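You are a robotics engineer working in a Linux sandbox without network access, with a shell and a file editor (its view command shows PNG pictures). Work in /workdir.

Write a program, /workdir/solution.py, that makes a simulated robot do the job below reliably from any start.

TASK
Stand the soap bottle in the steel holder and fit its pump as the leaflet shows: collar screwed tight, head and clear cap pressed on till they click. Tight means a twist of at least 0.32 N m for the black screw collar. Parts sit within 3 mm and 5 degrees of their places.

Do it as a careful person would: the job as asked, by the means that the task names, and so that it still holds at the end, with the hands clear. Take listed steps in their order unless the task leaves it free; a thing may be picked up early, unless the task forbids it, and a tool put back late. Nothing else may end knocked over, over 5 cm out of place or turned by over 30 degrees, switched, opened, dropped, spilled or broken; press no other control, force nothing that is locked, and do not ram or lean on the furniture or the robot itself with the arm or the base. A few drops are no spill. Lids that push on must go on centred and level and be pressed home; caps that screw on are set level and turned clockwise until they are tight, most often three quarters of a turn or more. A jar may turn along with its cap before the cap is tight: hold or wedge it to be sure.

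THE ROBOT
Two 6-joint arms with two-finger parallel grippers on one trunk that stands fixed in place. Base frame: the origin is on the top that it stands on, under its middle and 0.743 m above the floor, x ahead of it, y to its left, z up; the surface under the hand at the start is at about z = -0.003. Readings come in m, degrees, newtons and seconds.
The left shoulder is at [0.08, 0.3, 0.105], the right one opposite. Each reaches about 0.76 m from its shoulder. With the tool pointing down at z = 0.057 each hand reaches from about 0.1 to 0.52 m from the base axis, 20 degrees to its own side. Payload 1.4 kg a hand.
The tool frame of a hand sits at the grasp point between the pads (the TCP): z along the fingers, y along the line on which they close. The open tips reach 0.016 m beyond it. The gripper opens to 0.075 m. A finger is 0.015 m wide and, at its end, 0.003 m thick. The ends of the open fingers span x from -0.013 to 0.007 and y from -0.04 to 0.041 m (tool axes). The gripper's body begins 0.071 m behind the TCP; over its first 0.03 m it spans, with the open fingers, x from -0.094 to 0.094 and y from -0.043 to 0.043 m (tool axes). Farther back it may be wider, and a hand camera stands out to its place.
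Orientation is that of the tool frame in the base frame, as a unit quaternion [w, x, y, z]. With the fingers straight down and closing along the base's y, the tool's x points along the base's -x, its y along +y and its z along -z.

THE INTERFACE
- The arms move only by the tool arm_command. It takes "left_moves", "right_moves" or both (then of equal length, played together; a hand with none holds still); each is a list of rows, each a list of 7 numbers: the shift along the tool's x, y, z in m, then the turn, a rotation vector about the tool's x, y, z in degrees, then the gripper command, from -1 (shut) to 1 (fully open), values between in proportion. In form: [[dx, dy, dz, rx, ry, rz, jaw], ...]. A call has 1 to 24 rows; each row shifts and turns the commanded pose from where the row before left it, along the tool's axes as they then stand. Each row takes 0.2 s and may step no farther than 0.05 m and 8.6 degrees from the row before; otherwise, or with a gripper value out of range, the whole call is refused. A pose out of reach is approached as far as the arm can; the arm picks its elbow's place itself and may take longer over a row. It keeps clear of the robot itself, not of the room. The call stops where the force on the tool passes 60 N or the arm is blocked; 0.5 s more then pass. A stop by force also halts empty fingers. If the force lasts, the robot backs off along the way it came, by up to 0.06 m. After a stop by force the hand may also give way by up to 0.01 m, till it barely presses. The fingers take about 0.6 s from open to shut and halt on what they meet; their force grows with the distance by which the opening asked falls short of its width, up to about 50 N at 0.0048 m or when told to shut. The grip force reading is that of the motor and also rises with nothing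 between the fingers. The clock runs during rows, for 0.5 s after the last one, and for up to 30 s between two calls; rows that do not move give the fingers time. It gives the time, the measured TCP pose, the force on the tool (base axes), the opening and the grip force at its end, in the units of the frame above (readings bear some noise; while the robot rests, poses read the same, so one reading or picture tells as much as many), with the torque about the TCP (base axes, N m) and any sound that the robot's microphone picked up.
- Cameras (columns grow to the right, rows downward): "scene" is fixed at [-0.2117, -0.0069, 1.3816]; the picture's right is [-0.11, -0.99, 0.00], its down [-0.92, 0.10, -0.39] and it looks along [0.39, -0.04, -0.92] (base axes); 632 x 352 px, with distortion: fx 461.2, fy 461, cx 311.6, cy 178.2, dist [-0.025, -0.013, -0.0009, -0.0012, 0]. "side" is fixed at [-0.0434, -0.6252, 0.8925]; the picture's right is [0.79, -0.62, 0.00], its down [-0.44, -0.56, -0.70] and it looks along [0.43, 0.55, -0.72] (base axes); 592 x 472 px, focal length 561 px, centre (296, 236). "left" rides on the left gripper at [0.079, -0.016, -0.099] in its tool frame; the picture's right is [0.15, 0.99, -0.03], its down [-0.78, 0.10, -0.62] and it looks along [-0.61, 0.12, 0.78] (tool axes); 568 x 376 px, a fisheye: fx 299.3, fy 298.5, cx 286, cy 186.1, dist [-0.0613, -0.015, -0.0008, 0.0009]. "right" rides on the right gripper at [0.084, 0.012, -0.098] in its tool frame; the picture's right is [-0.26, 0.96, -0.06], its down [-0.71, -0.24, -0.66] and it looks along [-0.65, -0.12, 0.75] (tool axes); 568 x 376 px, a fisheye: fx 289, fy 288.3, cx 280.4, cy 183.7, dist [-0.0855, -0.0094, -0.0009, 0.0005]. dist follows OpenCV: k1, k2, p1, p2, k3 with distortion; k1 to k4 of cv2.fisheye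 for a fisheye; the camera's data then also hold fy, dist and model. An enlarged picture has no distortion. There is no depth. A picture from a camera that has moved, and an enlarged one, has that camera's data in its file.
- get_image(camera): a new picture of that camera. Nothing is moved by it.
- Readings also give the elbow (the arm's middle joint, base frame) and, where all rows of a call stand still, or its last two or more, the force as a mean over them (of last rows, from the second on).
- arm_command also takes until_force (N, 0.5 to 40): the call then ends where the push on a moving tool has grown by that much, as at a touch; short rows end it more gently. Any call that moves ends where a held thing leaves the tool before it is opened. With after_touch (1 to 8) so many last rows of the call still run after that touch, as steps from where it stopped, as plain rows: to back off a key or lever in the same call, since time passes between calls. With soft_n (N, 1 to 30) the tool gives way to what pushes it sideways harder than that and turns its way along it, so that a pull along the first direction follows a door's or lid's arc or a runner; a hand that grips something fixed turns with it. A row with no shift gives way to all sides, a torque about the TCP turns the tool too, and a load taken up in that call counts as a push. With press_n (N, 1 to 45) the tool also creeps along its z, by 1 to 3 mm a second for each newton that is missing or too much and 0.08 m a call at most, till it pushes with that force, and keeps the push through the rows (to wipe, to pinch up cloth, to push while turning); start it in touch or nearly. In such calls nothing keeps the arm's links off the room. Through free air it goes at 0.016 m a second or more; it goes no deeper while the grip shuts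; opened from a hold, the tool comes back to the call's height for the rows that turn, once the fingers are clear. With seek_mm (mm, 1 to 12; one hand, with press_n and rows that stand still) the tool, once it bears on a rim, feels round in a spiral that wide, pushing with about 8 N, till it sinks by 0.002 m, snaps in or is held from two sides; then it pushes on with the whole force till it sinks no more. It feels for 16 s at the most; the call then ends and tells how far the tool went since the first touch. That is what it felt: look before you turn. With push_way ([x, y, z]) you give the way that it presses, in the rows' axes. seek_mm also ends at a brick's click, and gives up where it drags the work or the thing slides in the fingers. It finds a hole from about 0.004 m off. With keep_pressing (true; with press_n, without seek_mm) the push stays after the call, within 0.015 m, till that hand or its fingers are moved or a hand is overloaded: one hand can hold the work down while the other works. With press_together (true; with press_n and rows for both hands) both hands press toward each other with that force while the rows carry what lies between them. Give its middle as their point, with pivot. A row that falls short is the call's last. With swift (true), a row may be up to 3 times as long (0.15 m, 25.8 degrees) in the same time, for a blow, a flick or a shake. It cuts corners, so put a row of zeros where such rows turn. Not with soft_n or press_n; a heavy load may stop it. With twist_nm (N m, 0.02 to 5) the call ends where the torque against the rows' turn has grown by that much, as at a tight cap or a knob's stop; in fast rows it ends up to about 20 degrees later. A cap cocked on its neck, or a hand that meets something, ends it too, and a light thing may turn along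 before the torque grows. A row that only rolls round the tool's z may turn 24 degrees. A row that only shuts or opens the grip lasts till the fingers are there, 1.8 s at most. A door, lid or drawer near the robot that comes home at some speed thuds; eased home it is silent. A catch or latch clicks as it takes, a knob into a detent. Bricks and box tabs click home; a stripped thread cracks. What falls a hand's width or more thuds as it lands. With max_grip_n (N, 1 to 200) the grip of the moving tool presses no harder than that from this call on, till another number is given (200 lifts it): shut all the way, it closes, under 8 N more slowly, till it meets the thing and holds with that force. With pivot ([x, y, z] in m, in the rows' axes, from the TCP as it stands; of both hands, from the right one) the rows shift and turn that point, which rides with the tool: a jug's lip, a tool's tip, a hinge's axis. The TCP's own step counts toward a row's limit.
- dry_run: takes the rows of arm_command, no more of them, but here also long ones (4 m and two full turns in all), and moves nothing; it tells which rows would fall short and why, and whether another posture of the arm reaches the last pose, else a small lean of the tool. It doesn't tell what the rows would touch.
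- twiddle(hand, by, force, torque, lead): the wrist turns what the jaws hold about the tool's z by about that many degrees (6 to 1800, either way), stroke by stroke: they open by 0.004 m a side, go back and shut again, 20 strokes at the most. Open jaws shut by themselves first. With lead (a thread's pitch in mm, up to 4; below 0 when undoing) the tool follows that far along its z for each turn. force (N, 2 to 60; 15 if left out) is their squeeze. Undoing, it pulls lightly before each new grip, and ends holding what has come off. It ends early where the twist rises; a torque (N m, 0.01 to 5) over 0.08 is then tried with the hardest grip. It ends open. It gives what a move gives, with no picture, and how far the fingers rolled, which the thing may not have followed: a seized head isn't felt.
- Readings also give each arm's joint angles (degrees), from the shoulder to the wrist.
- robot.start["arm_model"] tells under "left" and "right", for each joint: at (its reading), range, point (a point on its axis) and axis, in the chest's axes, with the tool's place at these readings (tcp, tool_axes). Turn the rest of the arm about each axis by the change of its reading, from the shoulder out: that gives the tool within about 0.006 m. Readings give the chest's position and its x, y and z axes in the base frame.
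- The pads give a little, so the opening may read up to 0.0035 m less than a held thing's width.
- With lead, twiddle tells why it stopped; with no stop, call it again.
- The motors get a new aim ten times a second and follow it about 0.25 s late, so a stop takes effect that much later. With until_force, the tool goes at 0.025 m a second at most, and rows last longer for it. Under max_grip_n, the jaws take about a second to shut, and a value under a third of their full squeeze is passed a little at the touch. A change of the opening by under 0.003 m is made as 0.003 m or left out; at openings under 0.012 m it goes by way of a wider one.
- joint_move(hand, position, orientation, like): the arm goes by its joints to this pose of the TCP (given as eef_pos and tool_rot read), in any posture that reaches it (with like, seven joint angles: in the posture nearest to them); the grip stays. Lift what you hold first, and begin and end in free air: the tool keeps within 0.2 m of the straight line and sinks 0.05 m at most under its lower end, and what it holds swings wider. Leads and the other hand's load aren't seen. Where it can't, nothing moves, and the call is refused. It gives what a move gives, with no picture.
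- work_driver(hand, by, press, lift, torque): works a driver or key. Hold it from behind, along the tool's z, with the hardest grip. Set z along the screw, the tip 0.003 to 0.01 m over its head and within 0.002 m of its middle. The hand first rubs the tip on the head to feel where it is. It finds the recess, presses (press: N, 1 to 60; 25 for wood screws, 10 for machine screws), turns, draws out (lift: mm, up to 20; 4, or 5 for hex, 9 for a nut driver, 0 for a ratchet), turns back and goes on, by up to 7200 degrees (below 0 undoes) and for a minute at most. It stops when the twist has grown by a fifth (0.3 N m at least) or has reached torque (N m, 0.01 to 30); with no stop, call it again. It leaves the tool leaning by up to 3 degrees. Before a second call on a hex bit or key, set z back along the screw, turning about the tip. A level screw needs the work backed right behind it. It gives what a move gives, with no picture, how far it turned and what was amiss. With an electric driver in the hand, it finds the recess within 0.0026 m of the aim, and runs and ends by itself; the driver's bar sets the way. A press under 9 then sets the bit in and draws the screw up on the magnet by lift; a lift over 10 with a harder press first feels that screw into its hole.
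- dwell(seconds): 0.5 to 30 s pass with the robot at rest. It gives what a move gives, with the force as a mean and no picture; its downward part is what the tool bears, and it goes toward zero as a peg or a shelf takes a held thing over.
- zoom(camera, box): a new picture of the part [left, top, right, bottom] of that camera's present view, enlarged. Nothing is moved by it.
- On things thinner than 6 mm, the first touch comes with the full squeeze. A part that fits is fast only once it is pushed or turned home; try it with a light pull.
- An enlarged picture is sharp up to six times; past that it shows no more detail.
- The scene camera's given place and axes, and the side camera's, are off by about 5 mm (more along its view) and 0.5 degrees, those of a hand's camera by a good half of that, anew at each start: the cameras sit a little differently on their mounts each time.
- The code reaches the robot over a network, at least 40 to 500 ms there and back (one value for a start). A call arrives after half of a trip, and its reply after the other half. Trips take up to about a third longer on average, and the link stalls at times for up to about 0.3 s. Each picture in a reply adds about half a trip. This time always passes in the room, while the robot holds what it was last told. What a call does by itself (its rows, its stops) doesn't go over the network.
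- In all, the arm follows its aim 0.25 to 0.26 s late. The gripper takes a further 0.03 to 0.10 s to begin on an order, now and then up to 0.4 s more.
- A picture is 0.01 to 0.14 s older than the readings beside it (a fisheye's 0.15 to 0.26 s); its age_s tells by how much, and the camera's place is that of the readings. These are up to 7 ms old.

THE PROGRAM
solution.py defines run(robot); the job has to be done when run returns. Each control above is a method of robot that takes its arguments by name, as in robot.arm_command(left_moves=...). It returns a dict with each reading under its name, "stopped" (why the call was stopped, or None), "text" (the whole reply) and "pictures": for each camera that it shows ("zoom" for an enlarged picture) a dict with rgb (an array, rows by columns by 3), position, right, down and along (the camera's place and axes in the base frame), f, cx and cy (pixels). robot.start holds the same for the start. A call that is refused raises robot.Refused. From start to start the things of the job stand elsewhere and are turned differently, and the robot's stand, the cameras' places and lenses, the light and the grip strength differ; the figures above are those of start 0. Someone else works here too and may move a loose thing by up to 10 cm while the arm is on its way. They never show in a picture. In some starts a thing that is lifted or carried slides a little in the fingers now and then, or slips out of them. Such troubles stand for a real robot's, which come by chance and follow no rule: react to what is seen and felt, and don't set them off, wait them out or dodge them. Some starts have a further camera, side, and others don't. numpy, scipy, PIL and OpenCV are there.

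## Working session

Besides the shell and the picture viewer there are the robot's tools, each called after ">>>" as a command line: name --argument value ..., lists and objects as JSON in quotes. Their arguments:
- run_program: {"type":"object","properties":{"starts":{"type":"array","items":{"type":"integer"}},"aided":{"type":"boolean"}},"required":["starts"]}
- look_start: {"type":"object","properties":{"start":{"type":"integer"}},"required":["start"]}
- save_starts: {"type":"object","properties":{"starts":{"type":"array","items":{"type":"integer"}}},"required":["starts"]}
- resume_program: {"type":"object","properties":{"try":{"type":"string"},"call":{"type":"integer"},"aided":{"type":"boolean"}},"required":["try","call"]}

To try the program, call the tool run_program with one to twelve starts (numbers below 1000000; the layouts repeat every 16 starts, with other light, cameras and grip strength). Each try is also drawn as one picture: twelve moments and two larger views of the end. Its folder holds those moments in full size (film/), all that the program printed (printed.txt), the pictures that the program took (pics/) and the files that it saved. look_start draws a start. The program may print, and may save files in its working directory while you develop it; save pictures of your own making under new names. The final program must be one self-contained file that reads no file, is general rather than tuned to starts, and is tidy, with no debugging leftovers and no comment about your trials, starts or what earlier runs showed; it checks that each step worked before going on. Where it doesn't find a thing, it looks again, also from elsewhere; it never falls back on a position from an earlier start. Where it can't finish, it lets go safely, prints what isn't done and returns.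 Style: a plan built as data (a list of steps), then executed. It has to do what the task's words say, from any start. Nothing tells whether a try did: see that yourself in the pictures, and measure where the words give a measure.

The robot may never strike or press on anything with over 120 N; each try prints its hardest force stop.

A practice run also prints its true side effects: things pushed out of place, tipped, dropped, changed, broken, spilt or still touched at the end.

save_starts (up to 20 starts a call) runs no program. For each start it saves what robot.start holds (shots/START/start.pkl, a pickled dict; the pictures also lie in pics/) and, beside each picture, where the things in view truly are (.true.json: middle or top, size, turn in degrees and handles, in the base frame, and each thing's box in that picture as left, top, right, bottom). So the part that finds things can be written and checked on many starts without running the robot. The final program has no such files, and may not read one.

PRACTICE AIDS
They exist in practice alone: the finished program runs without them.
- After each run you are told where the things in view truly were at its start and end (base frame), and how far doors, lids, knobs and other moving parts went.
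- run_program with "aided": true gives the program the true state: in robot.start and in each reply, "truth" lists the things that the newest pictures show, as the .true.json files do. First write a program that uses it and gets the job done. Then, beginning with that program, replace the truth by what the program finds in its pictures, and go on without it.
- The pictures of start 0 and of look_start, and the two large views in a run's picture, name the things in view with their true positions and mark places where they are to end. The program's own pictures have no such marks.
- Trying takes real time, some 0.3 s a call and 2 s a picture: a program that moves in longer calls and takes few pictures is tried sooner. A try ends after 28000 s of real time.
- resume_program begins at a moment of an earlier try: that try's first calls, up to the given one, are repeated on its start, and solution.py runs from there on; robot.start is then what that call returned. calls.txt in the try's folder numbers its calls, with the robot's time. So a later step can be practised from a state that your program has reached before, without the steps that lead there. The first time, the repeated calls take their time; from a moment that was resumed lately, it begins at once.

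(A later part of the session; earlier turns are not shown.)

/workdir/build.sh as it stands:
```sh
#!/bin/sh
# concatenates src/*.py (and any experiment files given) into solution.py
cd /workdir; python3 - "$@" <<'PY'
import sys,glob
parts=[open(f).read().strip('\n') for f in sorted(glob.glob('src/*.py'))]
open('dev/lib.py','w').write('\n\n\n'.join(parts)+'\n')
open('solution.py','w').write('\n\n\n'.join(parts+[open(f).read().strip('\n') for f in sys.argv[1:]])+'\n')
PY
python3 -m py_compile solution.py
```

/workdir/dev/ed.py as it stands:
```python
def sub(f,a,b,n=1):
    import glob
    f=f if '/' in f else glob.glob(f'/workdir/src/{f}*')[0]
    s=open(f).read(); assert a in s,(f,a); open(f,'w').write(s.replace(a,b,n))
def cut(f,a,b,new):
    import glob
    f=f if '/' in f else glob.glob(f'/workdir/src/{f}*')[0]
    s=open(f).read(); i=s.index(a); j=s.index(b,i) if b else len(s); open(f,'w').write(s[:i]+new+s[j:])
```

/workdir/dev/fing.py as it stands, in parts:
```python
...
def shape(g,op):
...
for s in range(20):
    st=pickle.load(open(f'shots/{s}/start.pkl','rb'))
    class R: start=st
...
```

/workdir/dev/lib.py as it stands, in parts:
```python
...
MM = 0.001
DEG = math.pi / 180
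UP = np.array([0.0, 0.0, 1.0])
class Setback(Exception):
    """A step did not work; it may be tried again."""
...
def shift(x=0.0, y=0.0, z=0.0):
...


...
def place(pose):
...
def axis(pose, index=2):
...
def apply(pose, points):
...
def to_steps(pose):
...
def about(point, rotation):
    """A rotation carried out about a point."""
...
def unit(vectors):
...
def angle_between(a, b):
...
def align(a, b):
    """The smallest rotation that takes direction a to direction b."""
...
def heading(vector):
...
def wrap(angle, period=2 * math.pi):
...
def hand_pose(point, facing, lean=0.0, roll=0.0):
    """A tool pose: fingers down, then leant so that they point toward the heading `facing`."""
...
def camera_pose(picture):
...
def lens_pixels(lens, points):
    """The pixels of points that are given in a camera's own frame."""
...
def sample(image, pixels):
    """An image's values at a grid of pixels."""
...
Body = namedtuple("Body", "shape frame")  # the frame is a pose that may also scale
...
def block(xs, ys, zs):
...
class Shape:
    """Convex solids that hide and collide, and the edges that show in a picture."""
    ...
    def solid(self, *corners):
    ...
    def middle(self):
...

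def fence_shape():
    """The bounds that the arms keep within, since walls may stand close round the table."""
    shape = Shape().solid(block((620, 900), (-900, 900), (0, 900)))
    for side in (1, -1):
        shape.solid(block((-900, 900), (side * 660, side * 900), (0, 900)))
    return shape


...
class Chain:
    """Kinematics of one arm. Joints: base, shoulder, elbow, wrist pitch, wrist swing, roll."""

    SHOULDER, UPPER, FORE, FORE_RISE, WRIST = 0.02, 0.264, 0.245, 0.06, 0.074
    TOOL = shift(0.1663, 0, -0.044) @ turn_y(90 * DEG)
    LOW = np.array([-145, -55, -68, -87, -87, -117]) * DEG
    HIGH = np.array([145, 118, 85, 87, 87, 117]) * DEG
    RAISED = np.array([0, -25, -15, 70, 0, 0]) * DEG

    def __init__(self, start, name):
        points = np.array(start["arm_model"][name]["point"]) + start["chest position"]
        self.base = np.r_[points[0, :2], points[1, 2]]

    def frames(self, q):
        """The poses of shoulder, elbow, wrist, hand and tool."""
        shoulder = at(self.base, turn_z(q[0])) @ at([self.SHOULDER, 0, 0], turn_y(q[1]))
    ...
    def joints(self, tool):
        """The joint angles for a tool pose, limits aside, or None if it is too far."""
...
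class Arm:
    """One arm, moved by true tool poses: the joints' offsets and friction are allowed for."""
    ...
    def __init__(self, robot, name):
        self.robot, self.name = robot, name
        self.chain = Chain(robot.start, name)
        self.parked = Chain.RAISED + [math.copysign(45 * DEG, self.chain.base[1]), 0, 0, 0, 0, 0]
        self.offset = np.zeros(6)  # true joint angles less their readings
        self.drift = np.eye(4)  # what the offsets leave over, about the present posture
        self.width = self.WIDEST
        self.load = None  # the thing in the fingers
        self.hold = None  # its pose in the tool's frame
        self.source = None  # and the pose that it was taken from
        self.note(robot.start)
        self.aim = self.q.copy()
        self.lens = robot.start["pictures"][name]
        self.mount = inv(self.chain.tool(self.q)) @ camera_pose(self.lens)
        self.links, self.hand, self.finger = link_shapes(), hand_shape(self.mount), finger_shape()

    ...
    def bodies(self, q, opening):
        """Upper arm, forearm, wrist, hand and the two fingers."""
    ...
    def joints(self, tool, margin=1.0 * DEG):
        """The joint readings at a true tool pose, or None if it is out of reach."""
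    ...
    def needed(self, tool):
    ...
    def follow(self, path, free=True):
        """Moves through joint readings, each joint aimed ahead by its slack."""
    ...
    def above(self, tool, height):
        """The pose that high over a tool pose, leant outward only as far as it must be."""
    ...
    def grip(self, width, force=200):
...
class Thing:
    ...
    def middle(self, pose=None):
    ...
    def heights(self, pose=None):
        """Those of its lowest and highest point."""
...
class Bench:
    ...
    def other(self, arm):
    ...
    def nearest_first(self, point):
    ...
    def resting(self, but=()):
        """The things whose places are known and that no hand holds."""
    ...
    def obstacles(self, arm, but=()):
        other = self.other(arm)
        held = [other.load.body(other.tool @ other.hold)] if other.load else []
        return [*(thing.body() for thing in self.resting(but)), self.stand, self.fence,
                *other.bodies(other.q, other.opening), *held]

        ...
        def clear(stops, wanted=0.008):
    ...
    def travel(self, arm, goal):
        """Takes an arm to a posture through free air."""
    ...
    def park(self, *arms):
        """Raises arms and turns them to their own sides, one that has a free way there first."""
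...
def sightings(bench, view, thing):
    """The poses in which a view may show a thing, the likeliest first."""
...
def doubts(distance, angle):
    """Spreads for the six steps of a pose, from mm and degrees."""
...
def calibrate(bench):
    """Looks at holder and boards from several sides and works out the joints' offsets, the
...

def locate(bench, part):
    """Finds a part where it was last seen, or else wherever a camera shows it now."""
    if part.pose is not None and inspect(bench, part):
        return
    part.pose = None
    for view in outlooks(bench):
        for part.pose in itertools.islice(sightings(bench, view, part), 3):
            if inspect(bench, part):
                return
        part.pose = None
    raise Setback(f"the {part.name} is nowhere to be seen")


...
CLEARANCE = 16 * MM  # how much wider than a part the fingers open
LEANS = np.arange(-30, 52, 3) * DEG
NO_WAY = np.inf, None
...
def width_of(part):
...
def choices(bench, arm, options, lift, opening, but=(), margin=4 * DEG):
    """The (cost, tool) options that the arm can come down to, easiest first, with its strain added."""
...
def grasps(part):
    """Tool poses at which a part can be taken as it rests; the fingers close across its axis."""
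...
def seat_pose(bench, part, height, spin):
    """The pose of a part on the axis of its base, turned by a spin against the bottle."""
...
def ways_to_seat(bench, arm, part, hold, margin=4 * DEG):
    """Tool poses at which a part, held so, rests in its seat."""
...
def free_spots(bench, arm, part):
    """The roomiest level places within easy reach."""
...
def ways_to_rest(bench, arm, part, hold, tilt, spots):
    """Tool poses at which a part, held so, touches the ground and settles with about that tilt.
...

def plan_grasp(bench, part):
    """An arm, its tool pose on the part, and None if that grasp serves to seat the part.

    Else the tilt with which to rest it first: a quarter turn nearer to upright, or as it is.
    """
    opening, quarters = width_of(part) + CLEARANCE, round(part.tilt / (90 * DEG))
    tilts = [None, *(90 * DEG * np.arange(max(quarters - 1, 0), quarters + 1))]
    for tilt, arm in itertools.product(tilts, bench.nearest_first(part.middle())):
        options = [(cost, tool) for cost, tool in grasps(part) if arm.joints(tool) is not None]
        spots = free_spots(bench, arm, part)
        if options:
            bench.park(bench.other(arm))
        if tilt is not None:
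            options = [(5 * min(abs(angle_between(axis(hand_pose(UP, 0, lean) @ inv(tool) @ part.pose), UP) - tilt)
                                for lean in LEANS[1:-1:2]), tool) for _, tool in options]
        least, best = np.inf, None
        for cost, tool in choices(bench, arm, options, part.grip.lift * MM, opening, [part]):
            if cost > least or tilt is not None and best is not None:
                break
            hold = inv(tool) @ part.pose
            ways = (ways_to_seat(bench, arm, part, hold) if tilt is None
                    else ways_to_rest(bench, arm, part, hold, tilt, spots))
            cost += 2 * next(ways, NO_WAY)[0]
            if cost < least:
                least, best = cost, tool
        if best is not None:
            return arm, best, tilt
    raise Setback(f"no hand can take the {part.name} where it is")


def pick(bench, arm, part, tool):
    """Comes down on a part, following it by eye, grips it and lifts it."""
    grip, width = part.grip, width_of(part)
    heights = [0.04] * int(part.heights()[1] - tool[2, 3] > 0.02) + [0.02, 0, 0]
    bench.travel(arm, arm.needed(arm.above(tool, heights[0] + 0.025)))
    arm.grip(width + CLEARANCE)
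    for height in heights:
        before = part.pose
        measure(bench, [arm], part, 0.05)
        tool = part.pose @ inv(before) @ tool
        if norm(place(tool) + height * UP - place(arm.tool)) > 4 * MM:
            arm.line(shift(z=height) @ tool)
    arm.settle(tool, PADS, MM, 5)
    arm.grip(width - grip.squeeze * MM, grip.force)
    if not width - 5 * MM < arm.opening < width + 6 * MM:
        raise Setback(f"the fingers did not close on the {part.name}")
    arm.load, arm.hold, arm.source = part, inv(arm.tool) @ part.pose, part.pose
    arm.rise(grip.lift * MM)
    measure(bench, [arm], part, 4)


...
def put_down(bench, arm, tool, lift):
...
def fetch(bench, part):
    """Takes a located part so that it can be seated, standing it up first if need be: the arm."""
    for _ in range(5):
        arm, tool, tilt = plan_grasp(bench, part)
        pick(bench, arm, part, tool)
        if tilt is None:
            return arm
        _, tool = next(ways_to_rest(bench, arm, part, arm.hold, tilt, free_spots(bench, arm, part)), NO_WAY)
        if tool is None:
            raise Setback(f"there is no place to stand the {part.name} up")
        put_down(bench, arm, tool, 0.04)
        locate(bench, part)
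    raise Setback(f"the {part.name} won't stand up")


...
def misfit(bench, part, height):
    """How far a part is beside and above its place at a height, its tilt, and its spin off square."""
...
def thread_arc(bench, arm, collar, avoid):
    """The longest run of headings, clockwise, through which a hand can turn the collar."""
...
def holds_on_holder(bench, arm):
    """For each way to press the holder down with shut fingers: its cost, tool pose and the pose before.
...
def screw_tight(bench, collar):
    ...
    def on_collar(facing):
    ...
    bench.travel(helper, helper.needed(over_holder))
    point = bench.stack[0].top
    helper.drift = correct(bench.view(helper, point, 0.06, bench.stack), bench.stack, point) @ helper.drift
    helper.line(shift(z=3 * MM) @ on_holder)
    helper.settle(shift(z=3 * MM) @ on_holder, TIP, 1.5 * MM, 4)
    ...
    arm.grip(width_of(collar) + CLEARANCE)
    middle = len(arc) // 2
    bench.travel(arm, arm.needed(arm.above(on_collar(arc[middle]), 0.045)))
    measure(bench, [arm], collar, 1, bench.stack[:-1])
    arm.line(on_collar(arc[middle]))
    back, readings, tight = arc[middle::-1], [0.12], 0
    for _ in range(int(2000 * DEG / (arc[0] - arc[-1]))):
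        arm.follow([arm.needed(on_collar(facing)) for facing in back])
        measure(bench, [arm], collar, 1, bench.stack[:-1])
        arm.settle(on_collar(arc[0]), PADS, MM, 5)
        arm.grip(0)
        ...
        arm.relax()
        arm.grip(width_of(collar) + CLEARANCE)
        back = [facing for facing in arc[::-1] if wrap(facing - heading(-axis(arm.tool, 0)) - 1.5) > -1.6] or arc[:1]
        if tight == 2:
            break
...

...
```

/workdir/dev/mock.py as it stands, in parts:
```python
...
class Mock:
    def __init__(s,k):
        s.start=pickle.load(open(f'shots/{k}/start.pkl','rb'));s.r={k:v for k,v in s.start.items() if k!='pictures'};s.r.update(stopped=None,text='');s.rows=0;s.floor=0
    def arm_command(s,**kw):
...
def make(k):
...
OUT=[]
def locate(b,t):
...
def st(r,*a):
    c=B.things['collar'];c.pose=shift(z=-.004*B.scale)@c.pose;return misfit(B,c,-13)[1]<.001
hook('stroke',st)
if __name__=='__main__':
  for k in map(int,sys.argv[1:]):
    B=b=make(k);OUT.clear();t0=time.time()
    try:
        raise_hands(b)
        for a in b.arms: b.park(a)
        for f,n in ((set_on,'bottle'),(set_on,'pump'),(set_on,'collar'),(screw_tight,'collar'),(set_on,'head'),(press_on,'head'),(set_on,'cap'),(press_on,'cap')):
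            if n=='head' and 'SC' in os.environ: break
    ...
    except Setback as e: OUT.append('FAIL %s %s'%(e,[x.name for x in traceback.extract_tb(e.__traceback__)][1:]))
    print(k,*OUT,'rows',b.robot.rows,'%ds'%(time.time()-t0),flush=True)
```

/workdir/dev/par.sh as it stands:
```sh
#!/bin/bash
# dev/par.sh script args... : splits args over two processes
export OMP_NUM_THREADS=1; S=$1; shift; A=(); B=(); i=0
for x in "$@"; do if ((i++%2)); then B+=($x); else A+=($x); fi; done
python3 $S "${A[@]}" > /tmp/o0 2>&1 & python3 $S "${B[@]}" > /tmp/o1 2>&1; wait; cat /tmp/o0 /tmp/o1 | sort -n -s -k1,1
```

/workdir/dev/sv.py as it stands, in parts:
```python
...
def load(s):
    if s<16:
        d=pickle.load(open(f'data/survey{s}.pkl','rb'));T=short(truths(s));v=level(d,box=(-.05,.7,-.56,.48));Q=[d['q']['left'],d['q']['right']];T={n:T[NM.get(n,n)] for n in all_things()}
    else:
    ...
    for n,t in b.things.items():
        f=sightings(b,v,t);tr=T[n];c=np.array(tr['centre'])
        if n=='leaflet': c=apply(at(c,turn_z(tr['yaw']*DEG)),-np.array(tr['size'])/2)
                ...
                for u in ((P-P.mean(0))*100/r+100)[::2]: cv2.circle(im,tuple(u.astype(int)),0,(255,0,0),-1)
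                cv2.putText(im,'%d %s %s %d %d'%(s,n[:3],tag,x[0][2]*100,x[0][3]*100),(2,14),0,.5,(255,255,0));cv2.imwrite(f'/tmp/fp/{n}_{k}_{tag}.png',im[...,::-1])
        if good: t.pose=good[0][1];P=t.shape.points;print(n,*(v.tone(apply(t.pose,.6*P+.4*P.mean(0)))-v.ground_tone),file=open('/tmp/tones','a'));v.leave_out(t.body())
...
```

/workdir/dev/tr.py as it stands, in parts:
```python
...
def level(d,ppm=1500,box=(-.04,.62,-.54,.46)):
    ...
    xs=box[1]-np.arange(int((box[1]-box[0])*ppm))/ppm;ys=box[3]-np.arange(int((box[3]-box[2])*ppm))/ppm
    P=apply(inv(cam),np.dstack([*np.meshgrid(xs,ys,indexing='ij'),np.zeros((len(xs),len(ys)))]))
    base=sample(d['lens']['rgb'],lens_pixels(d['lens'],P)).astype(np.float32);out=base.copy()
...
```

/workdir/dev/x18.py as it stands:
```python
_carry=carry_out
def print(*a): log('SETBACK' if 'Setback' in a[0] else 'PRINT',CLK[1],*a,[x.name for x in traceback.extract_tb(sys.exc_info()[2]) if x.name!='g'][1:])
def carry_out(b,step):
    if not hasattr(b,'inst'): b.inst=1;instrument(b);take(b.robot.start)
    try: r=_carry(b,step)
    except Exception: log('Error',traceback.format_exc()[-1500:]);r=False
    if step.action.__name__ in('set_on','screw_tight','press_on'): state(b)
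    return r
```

```bash
cd /workdir && python3 - <<'EOF'
import sys; sys.path.insert(0,'dev')
from ed import *
sub('88','''    back, readings, tight = arc[middle::-1], [0.12], 0
''','''    readings, tight = [0.12], 0
''')
sub('88','''        arm.follow([arm.needed(on_collar(facing)) for facing in back])
''','''        here = np.argmin(np.abs(wrap(np.array(arc) - heading(axis(arm.tool)))))
        arm.follow([arm.needed(on_collar(facing)) for facing in arc[here::-1]])
''')
cut('88','        back = [facing for','        if tight == 2','')
sub('88','''    middle = len(arc) // 2
    bench.travel(arm, arm.needed(arm.above(on_collar(arc[middle]), 0.045)))''','''    bench.travel(arm, arm.needed(arm.above(on_collar(np.median(arc)), 0.045)))''')
sub('88','on_collar(arc[middle])','on_collar(np.median(arc))')
sub('/workdir/dev/mock.py',"c.pose=shift(z=-.004*B.scale)@c.pose;","c.pose=shift(z=-min(.004*B.scale,misfit(B,c,-13)[1]))@c.pose;")
EOF
./build.sh dev/dbg.py dev/x18.py; cat > /tmp/t9.py <<'EOF'
import sys; sys.path.insert(0,'dev')
from mock import *
b=make(9)
for a in b.arms: a.q=a.parked;a.opening=0
for m in ('bottle','pump','collar'):
    t=b.things[m];t.pose=seat_pose(b,t,t.seat.rest,0);b.stack.append(t)
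print(place(b.stack[0].pose)*1000)
for f in (0,1):
  if f: b.fence=Body(b.fence.shape,shift(z=5))
  for arm in b.arms:
    h=b.other(arm)
    for cost,tool,before in holds_on_holder(b,h): print(f,arm.name,cost,len(thread_arc(b,arm,t,h.bodies(h.needed(tool),0))),h.needed(tool)/DEG)
    print(len(thread_arc(b,arm,t,[])))
EOF
python3 /tmp/t9.py
```

```text
[ 286. -126.   -4.]
0 left -0.17327987048600635 0 [ 54. -36.  79.  -3.   1. -90.]
0 left -0.4199064605733125 0 [ -3.  17.  43.  46.  68. -17.]
0
0 right 2.8387251520753445 2 [-46.  18.  36. -11. -19. -74.]
0 right -0.040882417614626076 1 [-53.  14.  41. -10. -26. 113.]
0 right -0.38924748444929524 4 [-81.  46. -15.  55.  48.   7.]
31
1 left -0.17327987048600635 0 [ 54. -36.  79.  -3.   1. -90.]
1 left -0.4199064605733125 0 [ -3.  17.  43.  46.  68. -17.]
0
1 right -0.43096451512344913 31 [-41.  64. -39.  57. -67.  -9.]
1 right 2.8387251520753445 2 [-46.  18.  36. -11. -19. -74.]
1 right -0.040882417614626076 1 [-53.  14.  41. -10. -26. 113.]
1 right -0.38924748444929524 4 [-81.  46. -15.  55.  48.   7.]
31
```

```bash
cd /workdir && cat > /tmp/w.py <<'EOF'
import sys; sys.path.insert(0,'dev')
from mock import *
ims=[]
for s in range(16):
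    st=pickle.load(open(f'shots/{s}/start.pkl','rb'));p=st['pictures']['scene'];cam=camera_pose(p)
    xs=np.arange(.85,.4,-.0035);ys=np.arange(.8,-.8,-.0035)
    P=np.dstack([*np.meshgrid(xs,ys,indexing='ij'),np.zeros((len(xs),len(ys)))])
    im=sample(p['rgb'],lens_pixels(p,apply(inv(cam),P))).copy();im=np.uint8(np.clip(im*(130/im.mean()),0,255))
    r=int((.85-.62)/.0035);im[r,::3]=(255,0,0)
    for y in (.66,-.66): im[::3,int((.8-y)/.0035)]=(255,0,0)
    cv2.putText(im,str(s),(3,14),0,.5,(255,255,0));ims.append(im)
cv2.imwrite('v/a.png',np.vstack([np.hstack(ims[i:i+2]) for i in range(0,16,2)])[...,::-1])
b=make(9);a=b.arms[0];print(max(apply(B.frame,B.shape.skin)[:,0].max() for B in a.bodies(np.array([-41,64,-39,57,-67,-9])*DEG,0)))
EOF
python3 /tmp/w.py
```

```text
0.5393747414716175
```

View /workdir/v/a.png

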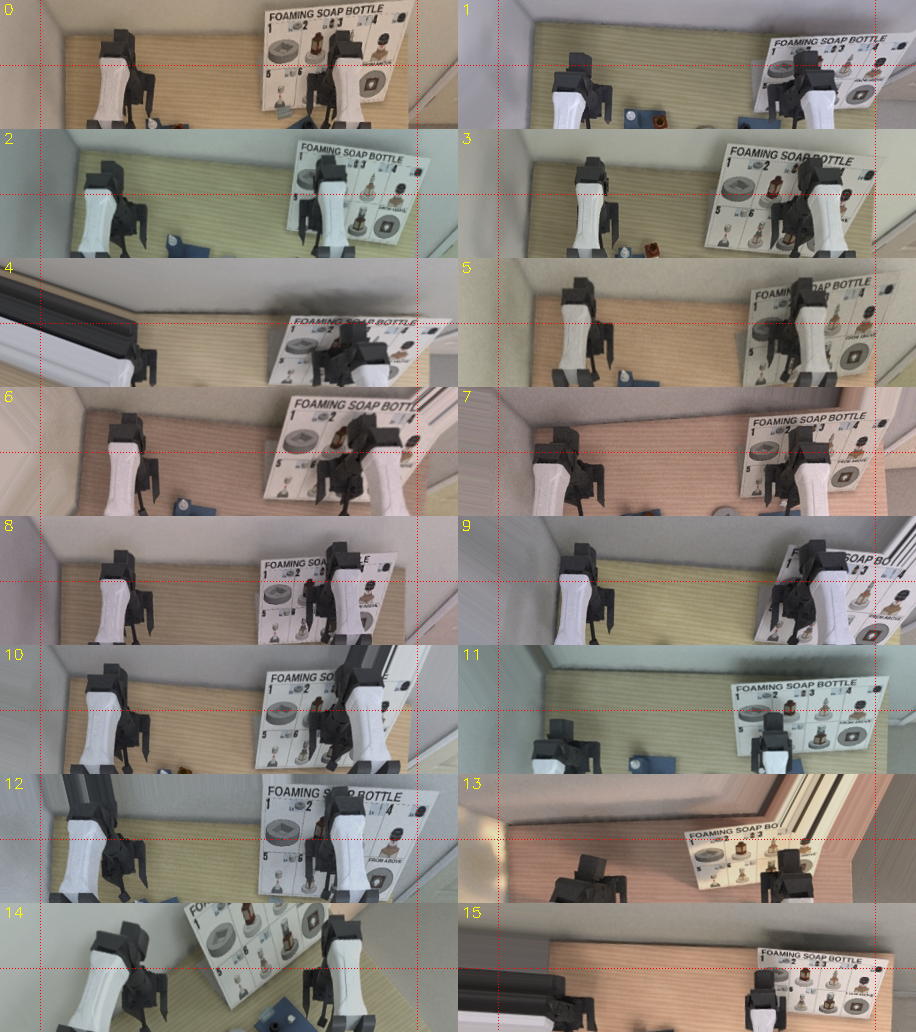

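```bash
cd /workdir && cat > /tmp/w.py <<'EOF'
import sys; sys.path.insert(0,'dev')
from mock import *
ims=[]
for s in range(16):
    d=pickle.load(open(f'data/survey{s}.pkl','rb'));p=d['lens'];cam=camera_pose(p);k=.004
    xs=np.arange(.8,-.2,-k);ys=np.arange(.8,-.2,-k)
    P=np.dstack([*np.meshgrid(xs,ys,indexing='ij'),np.zeros((len(xs),len(ys)))]))
    im=sample(p['rgb'],lens_pixels(p,apply(inv(cam),P))).copy();im=np.uint8(np.clip(im*(130/im.mean()),0,255))
    for v in np.arange(0,.71,.1):
        c=(255,0,0) if abs(v-.5)<.01 else (0,0,255)
        im[int((.8-v)/k),::5]=c;im[::5,int((.8-v)/k)]=c
    cv2.putText(im,str(s),(3,14),0,.5,(255,255,0));ims.append(im)
cv2.imwrite('v/a.png',np.vstack([np.hstack(ims[i:i+4]) for i in range(0,16,4)])[...,::-1])
EOF
python3 /tmp/w.py 2>&1 || (sed -i 's/len(ys)))\]))/len(ys)))])/' /tmp/w.py; python3 /tmp/w.py)
```

```text
  File "/tmp/w.py", line 7
    P=np.dstack([*np.meshgrid(xs,ys,indexing='ij'),np.zeros((len(xs),len(ys)))]))
                                                                                ^
SyntaxError: unmatched ')'
```

View /workdir/v/a.png

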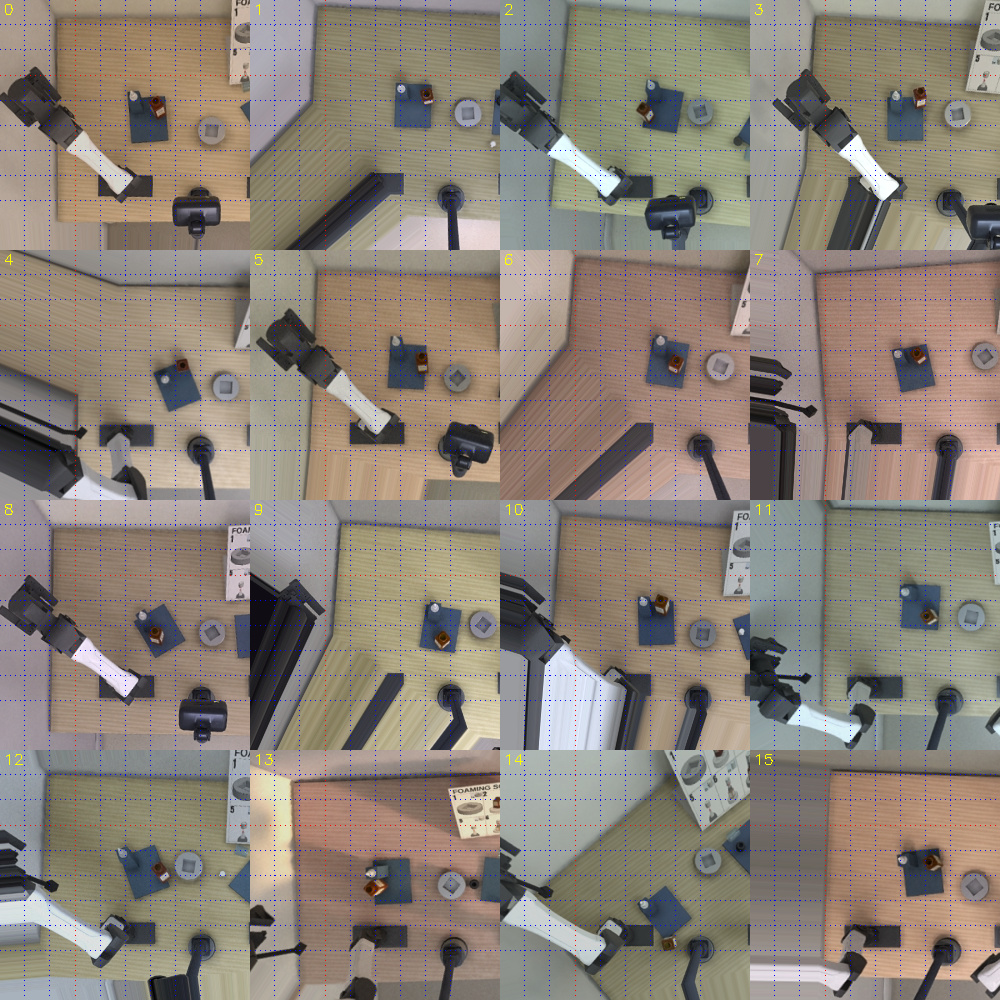

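```bash
cd /workdir
python3 - <<'EOF'
import sys; sys.path.insert(0,'dev')
from ed import *
M='/workdir/dev/mock.py'
sub(M,"if __name__=='__main__':",'''WALL={0:((0,.57),(.7,.575),.73),1:((.4,.555),(.77,.53),.76),2:((0,.6),(.77,.53),.75),3:((.25,.57),(.74,.54),.72),4:((0,.49),(.7,.49),.65),5:((.1,.56),(.73,.535),.72),6:((.42,.53),(.77,.5),.76),7:((.2,.5),(.7,.535),.72),8:((0,.6),(.69,.59),.68),9:((.25,.48),(.71,.44),.69),10:((.3,.58),(.74,.56),.71),11:((0,.5),(.77,.495),.77),12:((0,.62),(.7,.61),.69),13:((0,.59),(.67,.63),.68),14:((.3,.6),(.66,.14),2),15:((0,.505),(.71,.475),.7)}
GAP={};_play=Arm.play
def play(a,aims,*x,**k):
    p,q,bx=WALL[K%16];n=unit(np.array([p[1]-q[1],q[0]-p[0]]))
    for u in aims:
        P=np.vstack([apply(B.frame,np.vstack(B.shape.corners)) for B in a.bodies(u,a.opening)])[:,:2]
        g=min(-((P-p)@n).max(),bx-P[:,0].max());f=[s.name for s in traceback.extract_stack() if s.name in('park','calibrate','close_view','watch','pick','set_on','screw_tight','press_on','raise_hands')][-1][:5]
        GAP[f]=min(GAP.get(f,9),g)
    _play(a,aims,*x,**k)
Arm.play=play
def calib(b):
    class W: fixtures=0
    b.view=Arm.view=lib.plan_view=lambda *a:W();lib.find_mount=lambda *a:0;lib.adjust=lambda b,m,s,o:OUT.append('cal%d'%len(s)) or np.eye(4)
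    P={n:t.pose for n,t in b.things.items()};calibrate(b)
    for n,t in b.things.items(): t.pose=P[n]
if __name__=='__main__':''')
sub(M,"B=b=make(k);","K=k;GAP.clear();B=b=make(k);")
sub(M,"        for a in b.arms: b.park(a)\n","        b.park(*b.arms);calib(b)\n")
sub(M,"'rows',b.robot.rows,","*['%s:%d'%(f,g*1000) for f,g in GAP.items() if g<.04],")
sub('70','self.stand, self.fence,','self.stand,')
EOF
./build.sh dev/dbg.py dev/x18.py && time dev/par.sh dev/mock.py $(seq 0 15)
```

```text
0 cal14 |bot L11 |pum L29 |col R18 |sc R180 w0 l66 |hea R18 |pr |cap R~90:27 (0) R29 |pr 16s
1 cal14 |bot L18 |pum L36 |col R18 |sc R180 w0 l66 |hea R18 |pr |cap R20 |pr park:31 calib:39 close:39 watch:34 screw:38 15s
2 cal14 |bot L12 |pum L29 |col R18 |sc L120 w72 l49 |hea R18 |pr |cap R~90:15 (0) R29 |pr 20s
3 cal14 |bot L11 |pum L29 |col R18 |sc R60 w0 l58 |hea R~0:29 (9) R17 |pr |cap R29 |pr 18s
4 cal14 |bot L11 |pum L29 |col R12 |sc R180 w0 l66 |hea R11 |pr |cap R29 |pr park:-32 calib:-15 close:-24 watch:-27 screw:-30 15s
5 cal14 |bot L11 |pum L29 |col R11 |sc R108 w0 l66 |hea R11 |pr |cap R~90:9 (0) R24 |pr park:35 16s
6 cal14 |bot L18 |pum L36 |col R18 |sc R180 w0 l66 |hea R18 |pr |cap R29 |pr park:8 calib:34 close:20 watch:14 screw:13 17s
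7 cal14 |bot L29 |pum L42 |col R12 |sc R102 w0 l66 |hea R18 |pr |cap R~90:15 (0) R29 |pr park:-24 calib:-17 close:-17 watch:-24 screw:-23 14s
8 cal14 |bot L11 |pum L24 |col R12 |sc R180 w0 l66 |hea R~90:8 (0) R~0:29 (12) R11 |pr |cap R15 |pr 19s
9 cal13 |bot L18 |pum L36 |col (narrow) R17 |sc R180 w0 l66 |hea R17 |pr |cap R26 |pr park:-43 calib:-33 close:-30 watch:-36 screw:-35 14s
10 cal14 |bot L12 |pum L24 |col R12 |sc L180 w48 l58 |hea R12 |pr |cap R29 |pr 14s
11 cal14 |bot L18 |pum L36 |col R18 |sc R180 w0 l66 |hea R18 |pr |cap R~90:8 (0) R29 |pr park:-35 calib:-30 close:-30 watch:-34 screw:-33 16s
12 cal14 |bot L11 |pum L24 |col R24 |sc R108 w0 l66 |hea R24 |pr |cap R~90:20 (0) R29 |pr 15s
13 cal14 |bot L11 |pum L24 |col R30 |sc L180 w6 l49 |hea R18 |pr |cap R39 |pr 14s
14 cal13 |bot (narrow) L24 |pum R42 |col R18 |sc R156 w0 l66 |hea R18 |pr |cap R~90:2 (0) R29 |pr raise:27 park:-41 watch:13 screw:-41 16s
15 cal14 |bot L11 |pum L36 MONO |col R11 |sc R180 w0 l66 |hea R11 |pr |cap R29 |pr park:-22 calib:-22 close:-13 watch:-17 screw:-16 13s
real	2m16.021s
user	4m19.295s
sys	0m0.253s
```

```bash
cd /workdir && python3 - <<'EOF'
import sys; sys.path.insert(0,'dev')
from ed import *
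sub('55','RAISED = np.array([0, -25, -15, 70, 0, 0])','RAISED = np.array([0, -32, -4, 83, 0, 0])')
sub('55','math.copysign(45 * DEG','math.copysign(40 * DEG')
EOF
./build.sh dev/dbg.py dev/x18.py && time dev/par.sh dev/mock.py 4 7 9 11 14 15 6 1 110 126 105 121 | sed 's/|bot.*|pr//'
```

```text
1 cal14  15s
4 cal14  park:4 calib:13 close:12 watch:8 screw:6 14s
6 cal14  17s
7 cal14  park:8 calib:16 close:16 watch:10 screw:8 14s
9 cal13  park:-9 calib:1 close:4 watch:-2 screw:0 13s
11 cal14  park:2 calib:7 close:7 watch:3 screw:4 17s
14 cal13  raise:27 park:-8 screw:-8 15s
15 cal14  park:10 calib:14 close:20 watch:15 screw:16 14s
105 cal13  park:-13 calib:-7 close:-4 watch:-10 screw:-9 14s
110 cal13  park:-4 screw:-4 15s
121 cal13  park:-11 calib:-1 close:1 watch:-4 screw:-1 21s
126 cal13  park:-1 screw:-1 16s
real	1m39.887s
user	3m11.714s
sys	0m0.184s
```

```bash
cd /workdir && python3 - <<'EOF'
import sys; sys.path.insert(0,'dev')
from ed import *
sub('70','self.resting(but)), self.stand,','self.resting(but)), self.stand, self.fence,')
sub('40','block((620, 900)','block((690, 900)')
sub('40','side * 660','side * 560')
EOF
./build.sh dev/dbg.py dev/x18.py && time dev/par.sh dev/mock.py 9 3 8 14 13 2 105 121 
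```

```text
2 cal14 |bot L12 |pum L29 |col R18 |sc L120 w72 l49 |hea R18 |pr |cap R~90:15 (0) R29 |pr 20s
3 cal14 |bot L11 |pum L29 |col R18 |sc R60 w0 l58 |hea R~0:29 (8) R17 |pr |cap R29 |pr 17s
8 cal14 |bot L11 |pum L24 |col R12 |sc R180 w0 l66 |hea R~90:8 (0) R~90:11 (0) R~90:11 (0) R~90:11 (0) R~90:11 (0) FAIL the head won't stand up ['set_on', 'fetch'] 24s
9 cal13 |bot L18 |pum L36 |col (narrow) R17 |sc R180 w0 l66 |hea R17 |pr |cap R~90:9 (0) R29 |pr park:-9 calib:1 close:4 watch:-2 screw:0 16s
13 cal14 |bot L11 |pum L24 |col R30 |sc L180 w6 l49 |hea R18 |pr |cap R39 |pr 14s
14 cal13 |bot (narrow) L24 |pum R42 |col R18 |sc R156 w0 l66 |hea R18 |pr |cap R~90:2 (0) R29 |pr raise:27 park:-8 screw:-8 16s
105 cal13 |bot L18 |pum L36 |col (narrow) R11 |sc R180 w0 l66 |hea R~0:29 (11) R11 |pr |cap R51 MONO |pr park:-13 calib:-7 close:-4 watch:-10 screw:-9 16s
121 cal13 |bot L18 |pum L36 |col R~90:29 (20) R~90:14 (0) L51 MONO |sc R180 w0 l66 |hea R~90:29 (11) R~0:29 (8) R11 |pr |cap R~90:20 (0) R20 |pr park:-11 calib:-1 close:1 pick:17 watch:-4 screw:-1 24s
real	1m19.874s
user	2m31.905s
sys	0m0.112s
```

```bash
cd /workdir && python3 - <<'EOF'
import sys; sys.path.insert(0,'dev')
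from ed import *
S='/workdir/dev/sv.py'
sub(S,"if __name__=='__main__':","""SC=[];_bf=lib.best_first
def bf(f): r=_bf(f);SC[:]=r;return r
lib.best_first=bf
if __name__=='__main__':""")
sub(S,"f=sightings(b,v,t);","p=next(sightings(b,v,t),None);f=list(SC) if n!='pump' else [(1,p)];")
sub(S,"'%d %s %s %d %d'%(s,n[:3],tag,x[0][2]*100,x[0][3]*100)","'%d %s %s %d'%(s,n[:3],tag,x[0][0]*100)")
EOF
mkdir -p /tmp/fp; time dev/par.sh dev/sv.py $(seq 0 29)
```

```text
0 0 le52/43(6,-1) ho85/37 ra74/45 bo87/- bo63/27 co64/36 he73/37 ca61/37 18s
1 1 le70/44(9,0) ho78/27 ra75/40 bo74/31 bo65/33 co74/24 he72/35 ca62/36 19s
2 2 le70/38(7,0) ho56/31 ra65/41 bo84/21 bo55/28 co57/35 he69/37 ca60/45 18s
3 3 le77/45(12,0) ho78/26 ra71/40 bo73/- bo55/31 co75/25 he61/44 ca53/30 19s
4 4 le74/38(1,-2) ho72/30 ra75/49 bo92/67 bo51/27 co73/21 he79/57 ca60/32 22s
5 5 le66/39(12,0) ho75/21 ra67/44 bo81/- bo76/29 co73/47 he69/46 ca51/41 18s
6 6 le72/43(12,0) ho77/24 ra67/52 bo86/- bo60/31 co74/39 he71/49 ca56/43 23s
7 7 le63/35(15,-2) ho59/35 ra75/48 bo82/37 bo67/32 co73/45 he68/43 ca58/38 23s
8 8 le77/45(3,0) ho73/23 ra79/46 bo93/- bo73/30 co77/35 he75/42 ca71/36 18s
9 9 le70/-(9,0) ho67/23 ra79/38 bo71/- bo50/28 co67/36 he68/37 ca54/32 23s
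10 10 le68/49(11,0) ho67/24 ra73/43 bo79/- bo66/30 co81/55 he67/41 ca51/48 22s
11 11 le80/46(8,0) ho84/23 ra70/42 bo85/- bo67/29 co66/27 he65/38 ca59/57 17s
12 12 le78/50(10,0) ho82/33 ra70/51 bo92/33 bo51/29 co65/36 he74/52 ca69/41 24s
13 13 le60/44(8,0) ho83/42 ra69/46 bo76/50 bo46/31 co69/47 he65/53 ca!!39/40 23s
14 14 le78/62(4,0) ho60/23 ra66/48 bo84/25 bo50/26 co76/24 he75/49 ca56/28 24s
15 15 le73/32(10,0) ho78/24 ra69/56 bo79/- bo57/29 co65/28 he53/47 ca57/41 17s
16 16 le59/40(6,0) ho83/34 ra73/51 bo96/- bo60/29 co70/38 he68/47 ca58/35 17s
17 30 le61/38(2,0) ho40/24 ra59/49 bo78/23 bo42/35 co73/47 he67/39 ca48/37 22s
18 17 le64/48(23,0) ho79/23 ra74/47 bo68/35 bo71/33 co77/39 he74/37 ca!!44/51 20s
19 18 le67/42(11,-2) ho48/24 ra68/41 bo81/- bo56/32 co55/45 he67/47 ca66/28 22s
20 19 le66/44(4,0) ho71/29 ra74/43 bo74/- bo65/27 co64/34 he46/39 ca61/40 23s
21 20 le70/44(3,0) ho69/37 ra74/51 bo92/23 bo58/32 co76/25 he73/44 ca56/38 16s
22 21 le72/32(4,0) ho85/21 ra72/42 bo81/- bo58/30 co77/31 he75/47 ca!!-/37 20s
23 22 le72/42(18,0) ho69/28 ra68/50 bo85/- bo54/34 co62/31 he72/47 ca59/30 21s
24 23 le64/35(15,-2) ho66/23 ra80/44 bo85/- bo60/30 co72/26 he67/40 ca45/32 22s
25 24 le68/39(13,0) ho50/24 ra76/50 bo85/49 bo67/29 co71/50 he66/38 ca54/49 22s
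26 25 le64/64(33,-7) ho68/27 ra73/46 bo85/57 bo54/27 co59/31 he73/37 ca61/34 17s
27 29 le68/37(4,0) ho70/28 ra68/39 bo82/41 bo62/30 co70/44 he68/41 ca64/31 22s
28 31 le68/39(1,0) ho80/31 ra68/57 bo86/38 bo71/35 co64/32 he59/51 ca!!-/41 21s
29 46 le74/43(16,0) ho63/25 ra64/44 bo68/56 bo48/32 co70/31 he74/40 ca50/39 22s
real	5m24.632s
user	10m36.475s
sys	0m7.636s
```

```bash
cd /workdir && python3 - <<'EOF'
import sys; sys.path.insert(0,'dev')
from ed import *
cut('85','def plan_grasp','def pick','''def best_grasp(bench, arm, part, tilt):
    """The easiest tool pose on a part from which an arm can seat it or, with a tilt given, rest it so."""
    options = [(cost, tool) for cost, tool in grasps(part) if arm.joints(tool) is not None]
    if tilt is not None:
        spots = free_spots(bench, arm, part)
        options = [(5 * min(abs(angle_between(axis(hand_pose(UP, 0, lean) @ inv(tool) @ part.pose), UP) - tilt)
                            for lean in LEANS[1:-1:2]), tool) for _, tool in options]
    least, best = np.inf, None
    for cost, tool in choices(bench, arm, options, part.grip.lift * MM, width_of(part) + CLEARANCE, [part]):
        if cost > least or tilt is not None and best is not None:
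            break
        hold = inv(tool) @ part.pose
        ways = (ways_to_seat(bench, arm, part, hold) if tilt is None
                else ways_to_rest(bench, arm, part, hold, tilt, spots))
        cost += 2 * next(ways, NO_WAY)[0]
        if cost < least:
            least, best = cost, tool
    return best


def next_tilts(part):
    """What a grasp may serve for, best first: to seat a part (None), to rest it a quarter turn
    nearer to upright, or just to move it."""
    quarters = round(part.tilt / (90 * DEG))
    return [None, *(90 * DEG * np.arange(max(quarters - 1, 0), quarters + 1))]


def plan_grasp(bench, part):
    """An arm, its tool pose on the part, and the tilt with which to rest the part first, if any."""
    for tilt, arm in itertools.product(next_tilts(part), bench.nearest_first(part.middle())):
        if any(arm.joints(tool) is not None for _, tool in grasps(part)):
            bench.park(bench.other(arm))
            tool = best_grasp(bench, arm, part, tilt)
            if tool is not None:
                return arm, tool, tilt
    raise Setback(f"no hand can take the {part.name} where it is")


def plan_rest(bench, arm, part, tilt):
    """The tool pose at which to rest a held part with a tilt, if it can be so that the next grasp gets on."""
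    tried = []
    for _, tool in ways_to_rest(bench, arm, part, arm.hold, tilt, free_spots(bench, arm, part)):
        if all(norm(to_steps(inv(tool) @ other) / doubts(40, 25)) > 1 for other in tried):
            pose = tool @ arm.hold
            along = math.cos(tilt) * UP + math.sin(tilt) * unit(axis(pose) * [1, 1, 0])
            settled = about(part.middle(pose), align(axis(pose), along)) @ pose
            part.pose = shift(z=part.heights(pose)[0] - part.heights(settled)[0]) @ settled
            if any(best_grasp(bench, arm, part, then) is not None for then in next_tilts(part)[:-1]):
                return tool
            tried.append(tool)
        if len(tried) > 20:
            break
    if not tried:
        raise Setback(f"there is no place to stand the {part.name} up")
    return tried[0]


''')
cut('85','        _, tool = next(ways_to_rest(bench, arm, part, arm.hold, tilt, free_spots','        locate(bench, part)','''        put_down(bench, arm, plan_rest(bench, arm, part, tilt), 0.04)
''')
cut('40','def fence_shape',None,'''def fence_shape():
    """The bounds that the arms keep within, since walls stand behind the table and left of it."""
    shape = Shape().solid(block((690, 900), (-900, 900), (0, 900)))
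    return shape.solid(block((-900, 900), (540, 900), (0, 900)))
''')
EOF
./build.sh dev/dbg.py dev/x18.py && time dev/par.sh dev/mock.py 9 3 8 14 0 2 105 121 104 120 
```

```text
0 cal14 |bot L11 |pum L29 |col R18 |sc R180 w0 l66 |hea R18 |pr |cap R~90:27 (0) R29 |pr 16s
2 cal14 |bot L12 |pum L29 |col R18 |sc L120 w72 l49 |hea R18 |pr |cap R~90:15 (0) R29 |pr 21s
3 cal14 |bot L11 |pum L29 |col R18 |sc R60 w0 l58 |hea R~0:29 (8) R17 |pr |cap R29 |pr 18s
8 cal14 |bot L11 |pum L24 |col R12 |sc R180 w0 l66 |hea R~90:8 (0) R~0:29 (12) R11 |pr |cap R15 |pr 21s
9 cal13 |bot L18 |pum L36 |col (narrow) R17 |sc R180 w0 l66 |hea R17 |pr |cap R26 |pr park:-9 calib:1 close:4 watch:-2 screw:0 14s
14 cal13 |bot (narrow) L24 |pum R42 |col R18 |sc R156 w0 l66 |hea R18 |pr |cap R~90:2 (0) R29 |pr raise:27 park:-8 screw:-8 17s
104 cal14 |bot L11 |pum L24 |col R11 |sc R180 w0 l66 |hea R29 |pr |cap R42 |pr 16s
105 cal13 |bot L18 |pum L36 |col (narrow) R11 |sc R180 w0 l66 |hea R~0:29 (12) R11 |pr |cap R51 MONO |pr park:-13 calib:-7 close:-4 watch:-10 screw:-9 16s
120 cal14 |bot L11 |pum L29 |col R~90:29 (17) R~0:29 (12) R11 |sc R180 w0 l66 |hea R12 |pr |cap R24 |pr 18s
121 cal13 |bot L18 |pum L36 |col R~90:29 (15) R~0:29 (8) R11 |sc R180 w0 l66 |hea R~90:29 (11) R~0:29 (8) R11 |pr |cap R29 |pr park:-11 calib:-1 close:1 watch:-4 screw:-1 24s
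real	1m41.722s
user	3m7.059s
sys	0m0.172s
```

>>> run_program --starts '[21,3]' --aided true

```text
start 21: the program crashed; ended at 19 s after 23 calls; force stops 0; side effects: none; picture: runs/037_start21/film.png
truly, at the start (base frame, m): steel holder middle [0.269, -0.022, 0.01], turned -45.0 degrees; hand soap bottle middle [0.317, 0.114, 0.055], turned 4.0 degrees; foaming pump middle [0.371, 0.209, 0.075], turned -115.0 degrees; black screw collar middle [0.221, -0.213, 0.015], turned -38.0 degrees; white pump head middle [0.294, -0.299, 0.012], turned 9.0 degrees; clear cap middle [0.317, -0.22, 0.021], turned -17.0 degrees; pump leaflet middle [0.509, -0.394, 0.131], turned -82.0 degrees; bottle board middle [0.325, 0.178, 0.049], turned -93.0 degrees; cap board middle [0.271, -0.274, -0.002], turned -100.0 degrees
truly, at the end (base frame, m): steel holder middle [0.269, -0.022, 0.01], turned -45.0 degrees; hand soap bottle middle [0.317, 0.114, 0.055], turned 4.0 degrees; foaming pump middle [0.371, 0.209, 0.075], turned -115.0 degrees; black screw collar middle [0.221, -0.213, 0.015], turned -38.0 degrees; white pump head middle [0.294, -0.299, 0.012], turned 9.0 degrees; clear cap middle [0.317, -0.22, 0.021], turned -17.0 degrees; cap board middle [0.271, -0.274, -0.002], turned -100.0 degrees; pump leaflet middle [0.509, -0.394, 0.131], turned -82.0 degrees; bottle board middle [0.325, 0.178, 0.049], turned -93.0 degrees
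Traceback (most recent call last):
  File "solution.py", line 2191, in carry_out
    try: r=_carry(b,step)
           ~~~~~~^^^^^^^^
  File "solution.py", line 2072, in carry_out
    step.action(bench, *(bench.things[name] for name in step.parts))
    ~~~~~~~~~~~^^^^^^^^^^^^^^^^^^^^^^^^^^^^^^^^^^^^^^^^^^^^^^^^^^^^^
  File "solution.py", line 2152, in g
    try: r=f(*a,**k)
           ~^^^^^^^^
  File "solution.py", line 1271, in survey
    view = next(views, None)
  File "solution.py", line 1217, in outlooks
    yield cleared(plan_view(bench.robot, name, camera))
                  ~~~~~~~~~^^^^^^^^^^^^^^^^^^^^^^^^^^^
  File "solution.py", line 2156, in g
    if after: after(r,*a,**k)
              ~~~~~^^^^^^^^^^
  File "solution.py", line 2182, in <lambda>
    wrapf('plan_view',lambda r,rob,name,cam:log(' planview',name,CLK[1]) or keep('plan%d'%CLK[1],r.rgb))
                                            ~~~^^^^^^^^^^^^^^^^^^^^^^^^^
  File "solution.py", line 2093, in log
    def log(*a): print(*a,file=LOG,flush=True)
                 ~~~~~^^^^^^^^^^^^^^^^^^^^^^^^
TypeError: print() got an unexpected keyword argument 'file'

During handling of the above exception, another exception occurred:

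Traceback (most recent call last):
  File "solution.py", line 2084, in run
    if not carry_out(bench, step):
           ~~~~~~~~~^^^^^^^^^^^^^
  File "solution.py", line 2192, in carry_out
    except Exception: log('Error',traceback.format_exc()[-1500:]);r=False
                      ~~~^^^^^^^^^^^^^^^^^^^^^^^^^^^^^^^^^^^^^^^^
  File "solution.py", line 2093, in log
    def log(*a): print(*a,file=LOG,flush=True)
                 ~~~~~^^^^^^^^^^^^^^^^^^^^^^^^
TypeError: print() got an unexpected keyword argument 'file'

start 3: the program crashed; ended at 18 s after 23 calls; force stops 0; side effects: none; picture: runs/037_start3/film.png
truly, at the start (base frame, m): steel holder middle [0.347, -0.025, 0.01], turned -172.0 degrees; hand soap bottle middle [0.398, 0.126, 0.054], turned -74.0 degrees; foaming pump middle [0.379, 0.215, 0.074], turned -2.0 degrees; black screw collar middle [0.324, -0.324, 0.014], turned -112.0 degrees; white pump head middle [0.385, -0.228, 0.004], turned 2.0 degrees; clear cap middle [0.188, -0.305, 0.012], turned 0.0 degrees; pump leaflet middle [0.533, -0.291, 0.135], turned -95.0 degrees; bottle board middle [0.336, 0.181, 0.048], turned -89.0 degrees; cap board middle [0.31, -0.314, -0.002], turned -89.0 degrees
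truly, at the end (base frame, m): steel holder middle [0.347, -0.025, 0.01], turned -172.0 degrees; hand soap bottle middle [0.398, 0.126, 0.054], turned -74.0 degrees; foaming pump middle [0.379, 0.215, 0.074], turned -2.0 degrees; black screw collar middle [0.324, -0.324, 0.014], turned -112.0 degrees; white pump head middle [0.385, -0.228, 0.004], turned 2.0 degrees; clear cap middle [0.188, -0.305, 0.012], turned 0.0 degrees; cap board middle [0.31, -0.314, -0.002], turned -89.0 degrees; bottle board middle [0.336, 0.181, 0.048], turned -89.0 degrees; pump leaflet middle [0.533, -0.291, 0.135], turned -95.0 degrees
Traceback (most recent call last):
  File "solution.py", line 2191, in carry_out
    try: r=_carry(b,step)
           ~~~~~~^^^^^^^^
  File "solution.py", line 2072, in carry_out
    step.action(bench, *(bench.things[name] for name in step.parts))
    ~~~~~~~~~~~^^^^^^^^^^^^^^^^^^^^^^^^^^^^^^^^^^^^^^^^^^^^^^^^^^^^^
  File "solution.py", line 2152, in g
    try: r=f(*a,**k)
           ~^^^^^^^^
  File "solution.py", line 1271, in survey
    view = next(views, None)
  File "solution.py", line 1217, in outlooks
    yield cleared(plan_view(bench.robot, name, camera))
                  ~~~~~~~~~^^^^^^^^^^^^^^^^^^^^^^^^^^^
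  File "solution.py", line 2156, in g
    if after: after(r,*a,**k)
              ~~~~~^^^^^^^^^^
  File "solution.py", line 2182, in <lambda>
    wrapf('plan_view',lambda r,rob,name,cam:log(' planview',name,CLK[1]) or keep('plan%d'%CLK[1],r.rgb))
                                            ~~~^^^^^^^^^^^^^^^^^^^^^^^^^
  File "solution.py", line 2093, in log
    def log(*a): print(*a,file=LOG,flush=True)
                 ~~~~~^^^^^^^^^^^^^^^^^^^^^^^^
TypeError: print() got an unexpected keyword argument 'file'

During handling of the above exception, another exception occurred:

Traceback (most recent call last):
  File "solution.py", line 2084, in run
    if not carry_out(bench, step):
           ~~~~~~~~~^^^^^^^^^^^^^
  File "solution.py", line 2192, in carry_out
    except Exception: log('Error',traceback.format_exc()[-1500:]);r=False
                      ~~~^^^^^^^^^^^^^^^^^^^^^^^^^^^^^^^^^^^^^^^^
  File "solution.py", line 2093, in log
    def log(*a): print(*a,file=LOG,flush=True)
                 ~~~~~^^^^^^^^^^^^^^^^^^^^^^^^
TypeError: print() got an unexpected keyword argument 'file'
```

```bash
cd /workdir && sed -i 's/^def log(\*a): print(\*a,file=LOG,flush=True)/def log(*a,p=print): p(*a,file=LOG,flush=True)/' dev/dbg.py && ./build.sh dev/dbg.py dev/x18.py
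```

```text
(no output)
```

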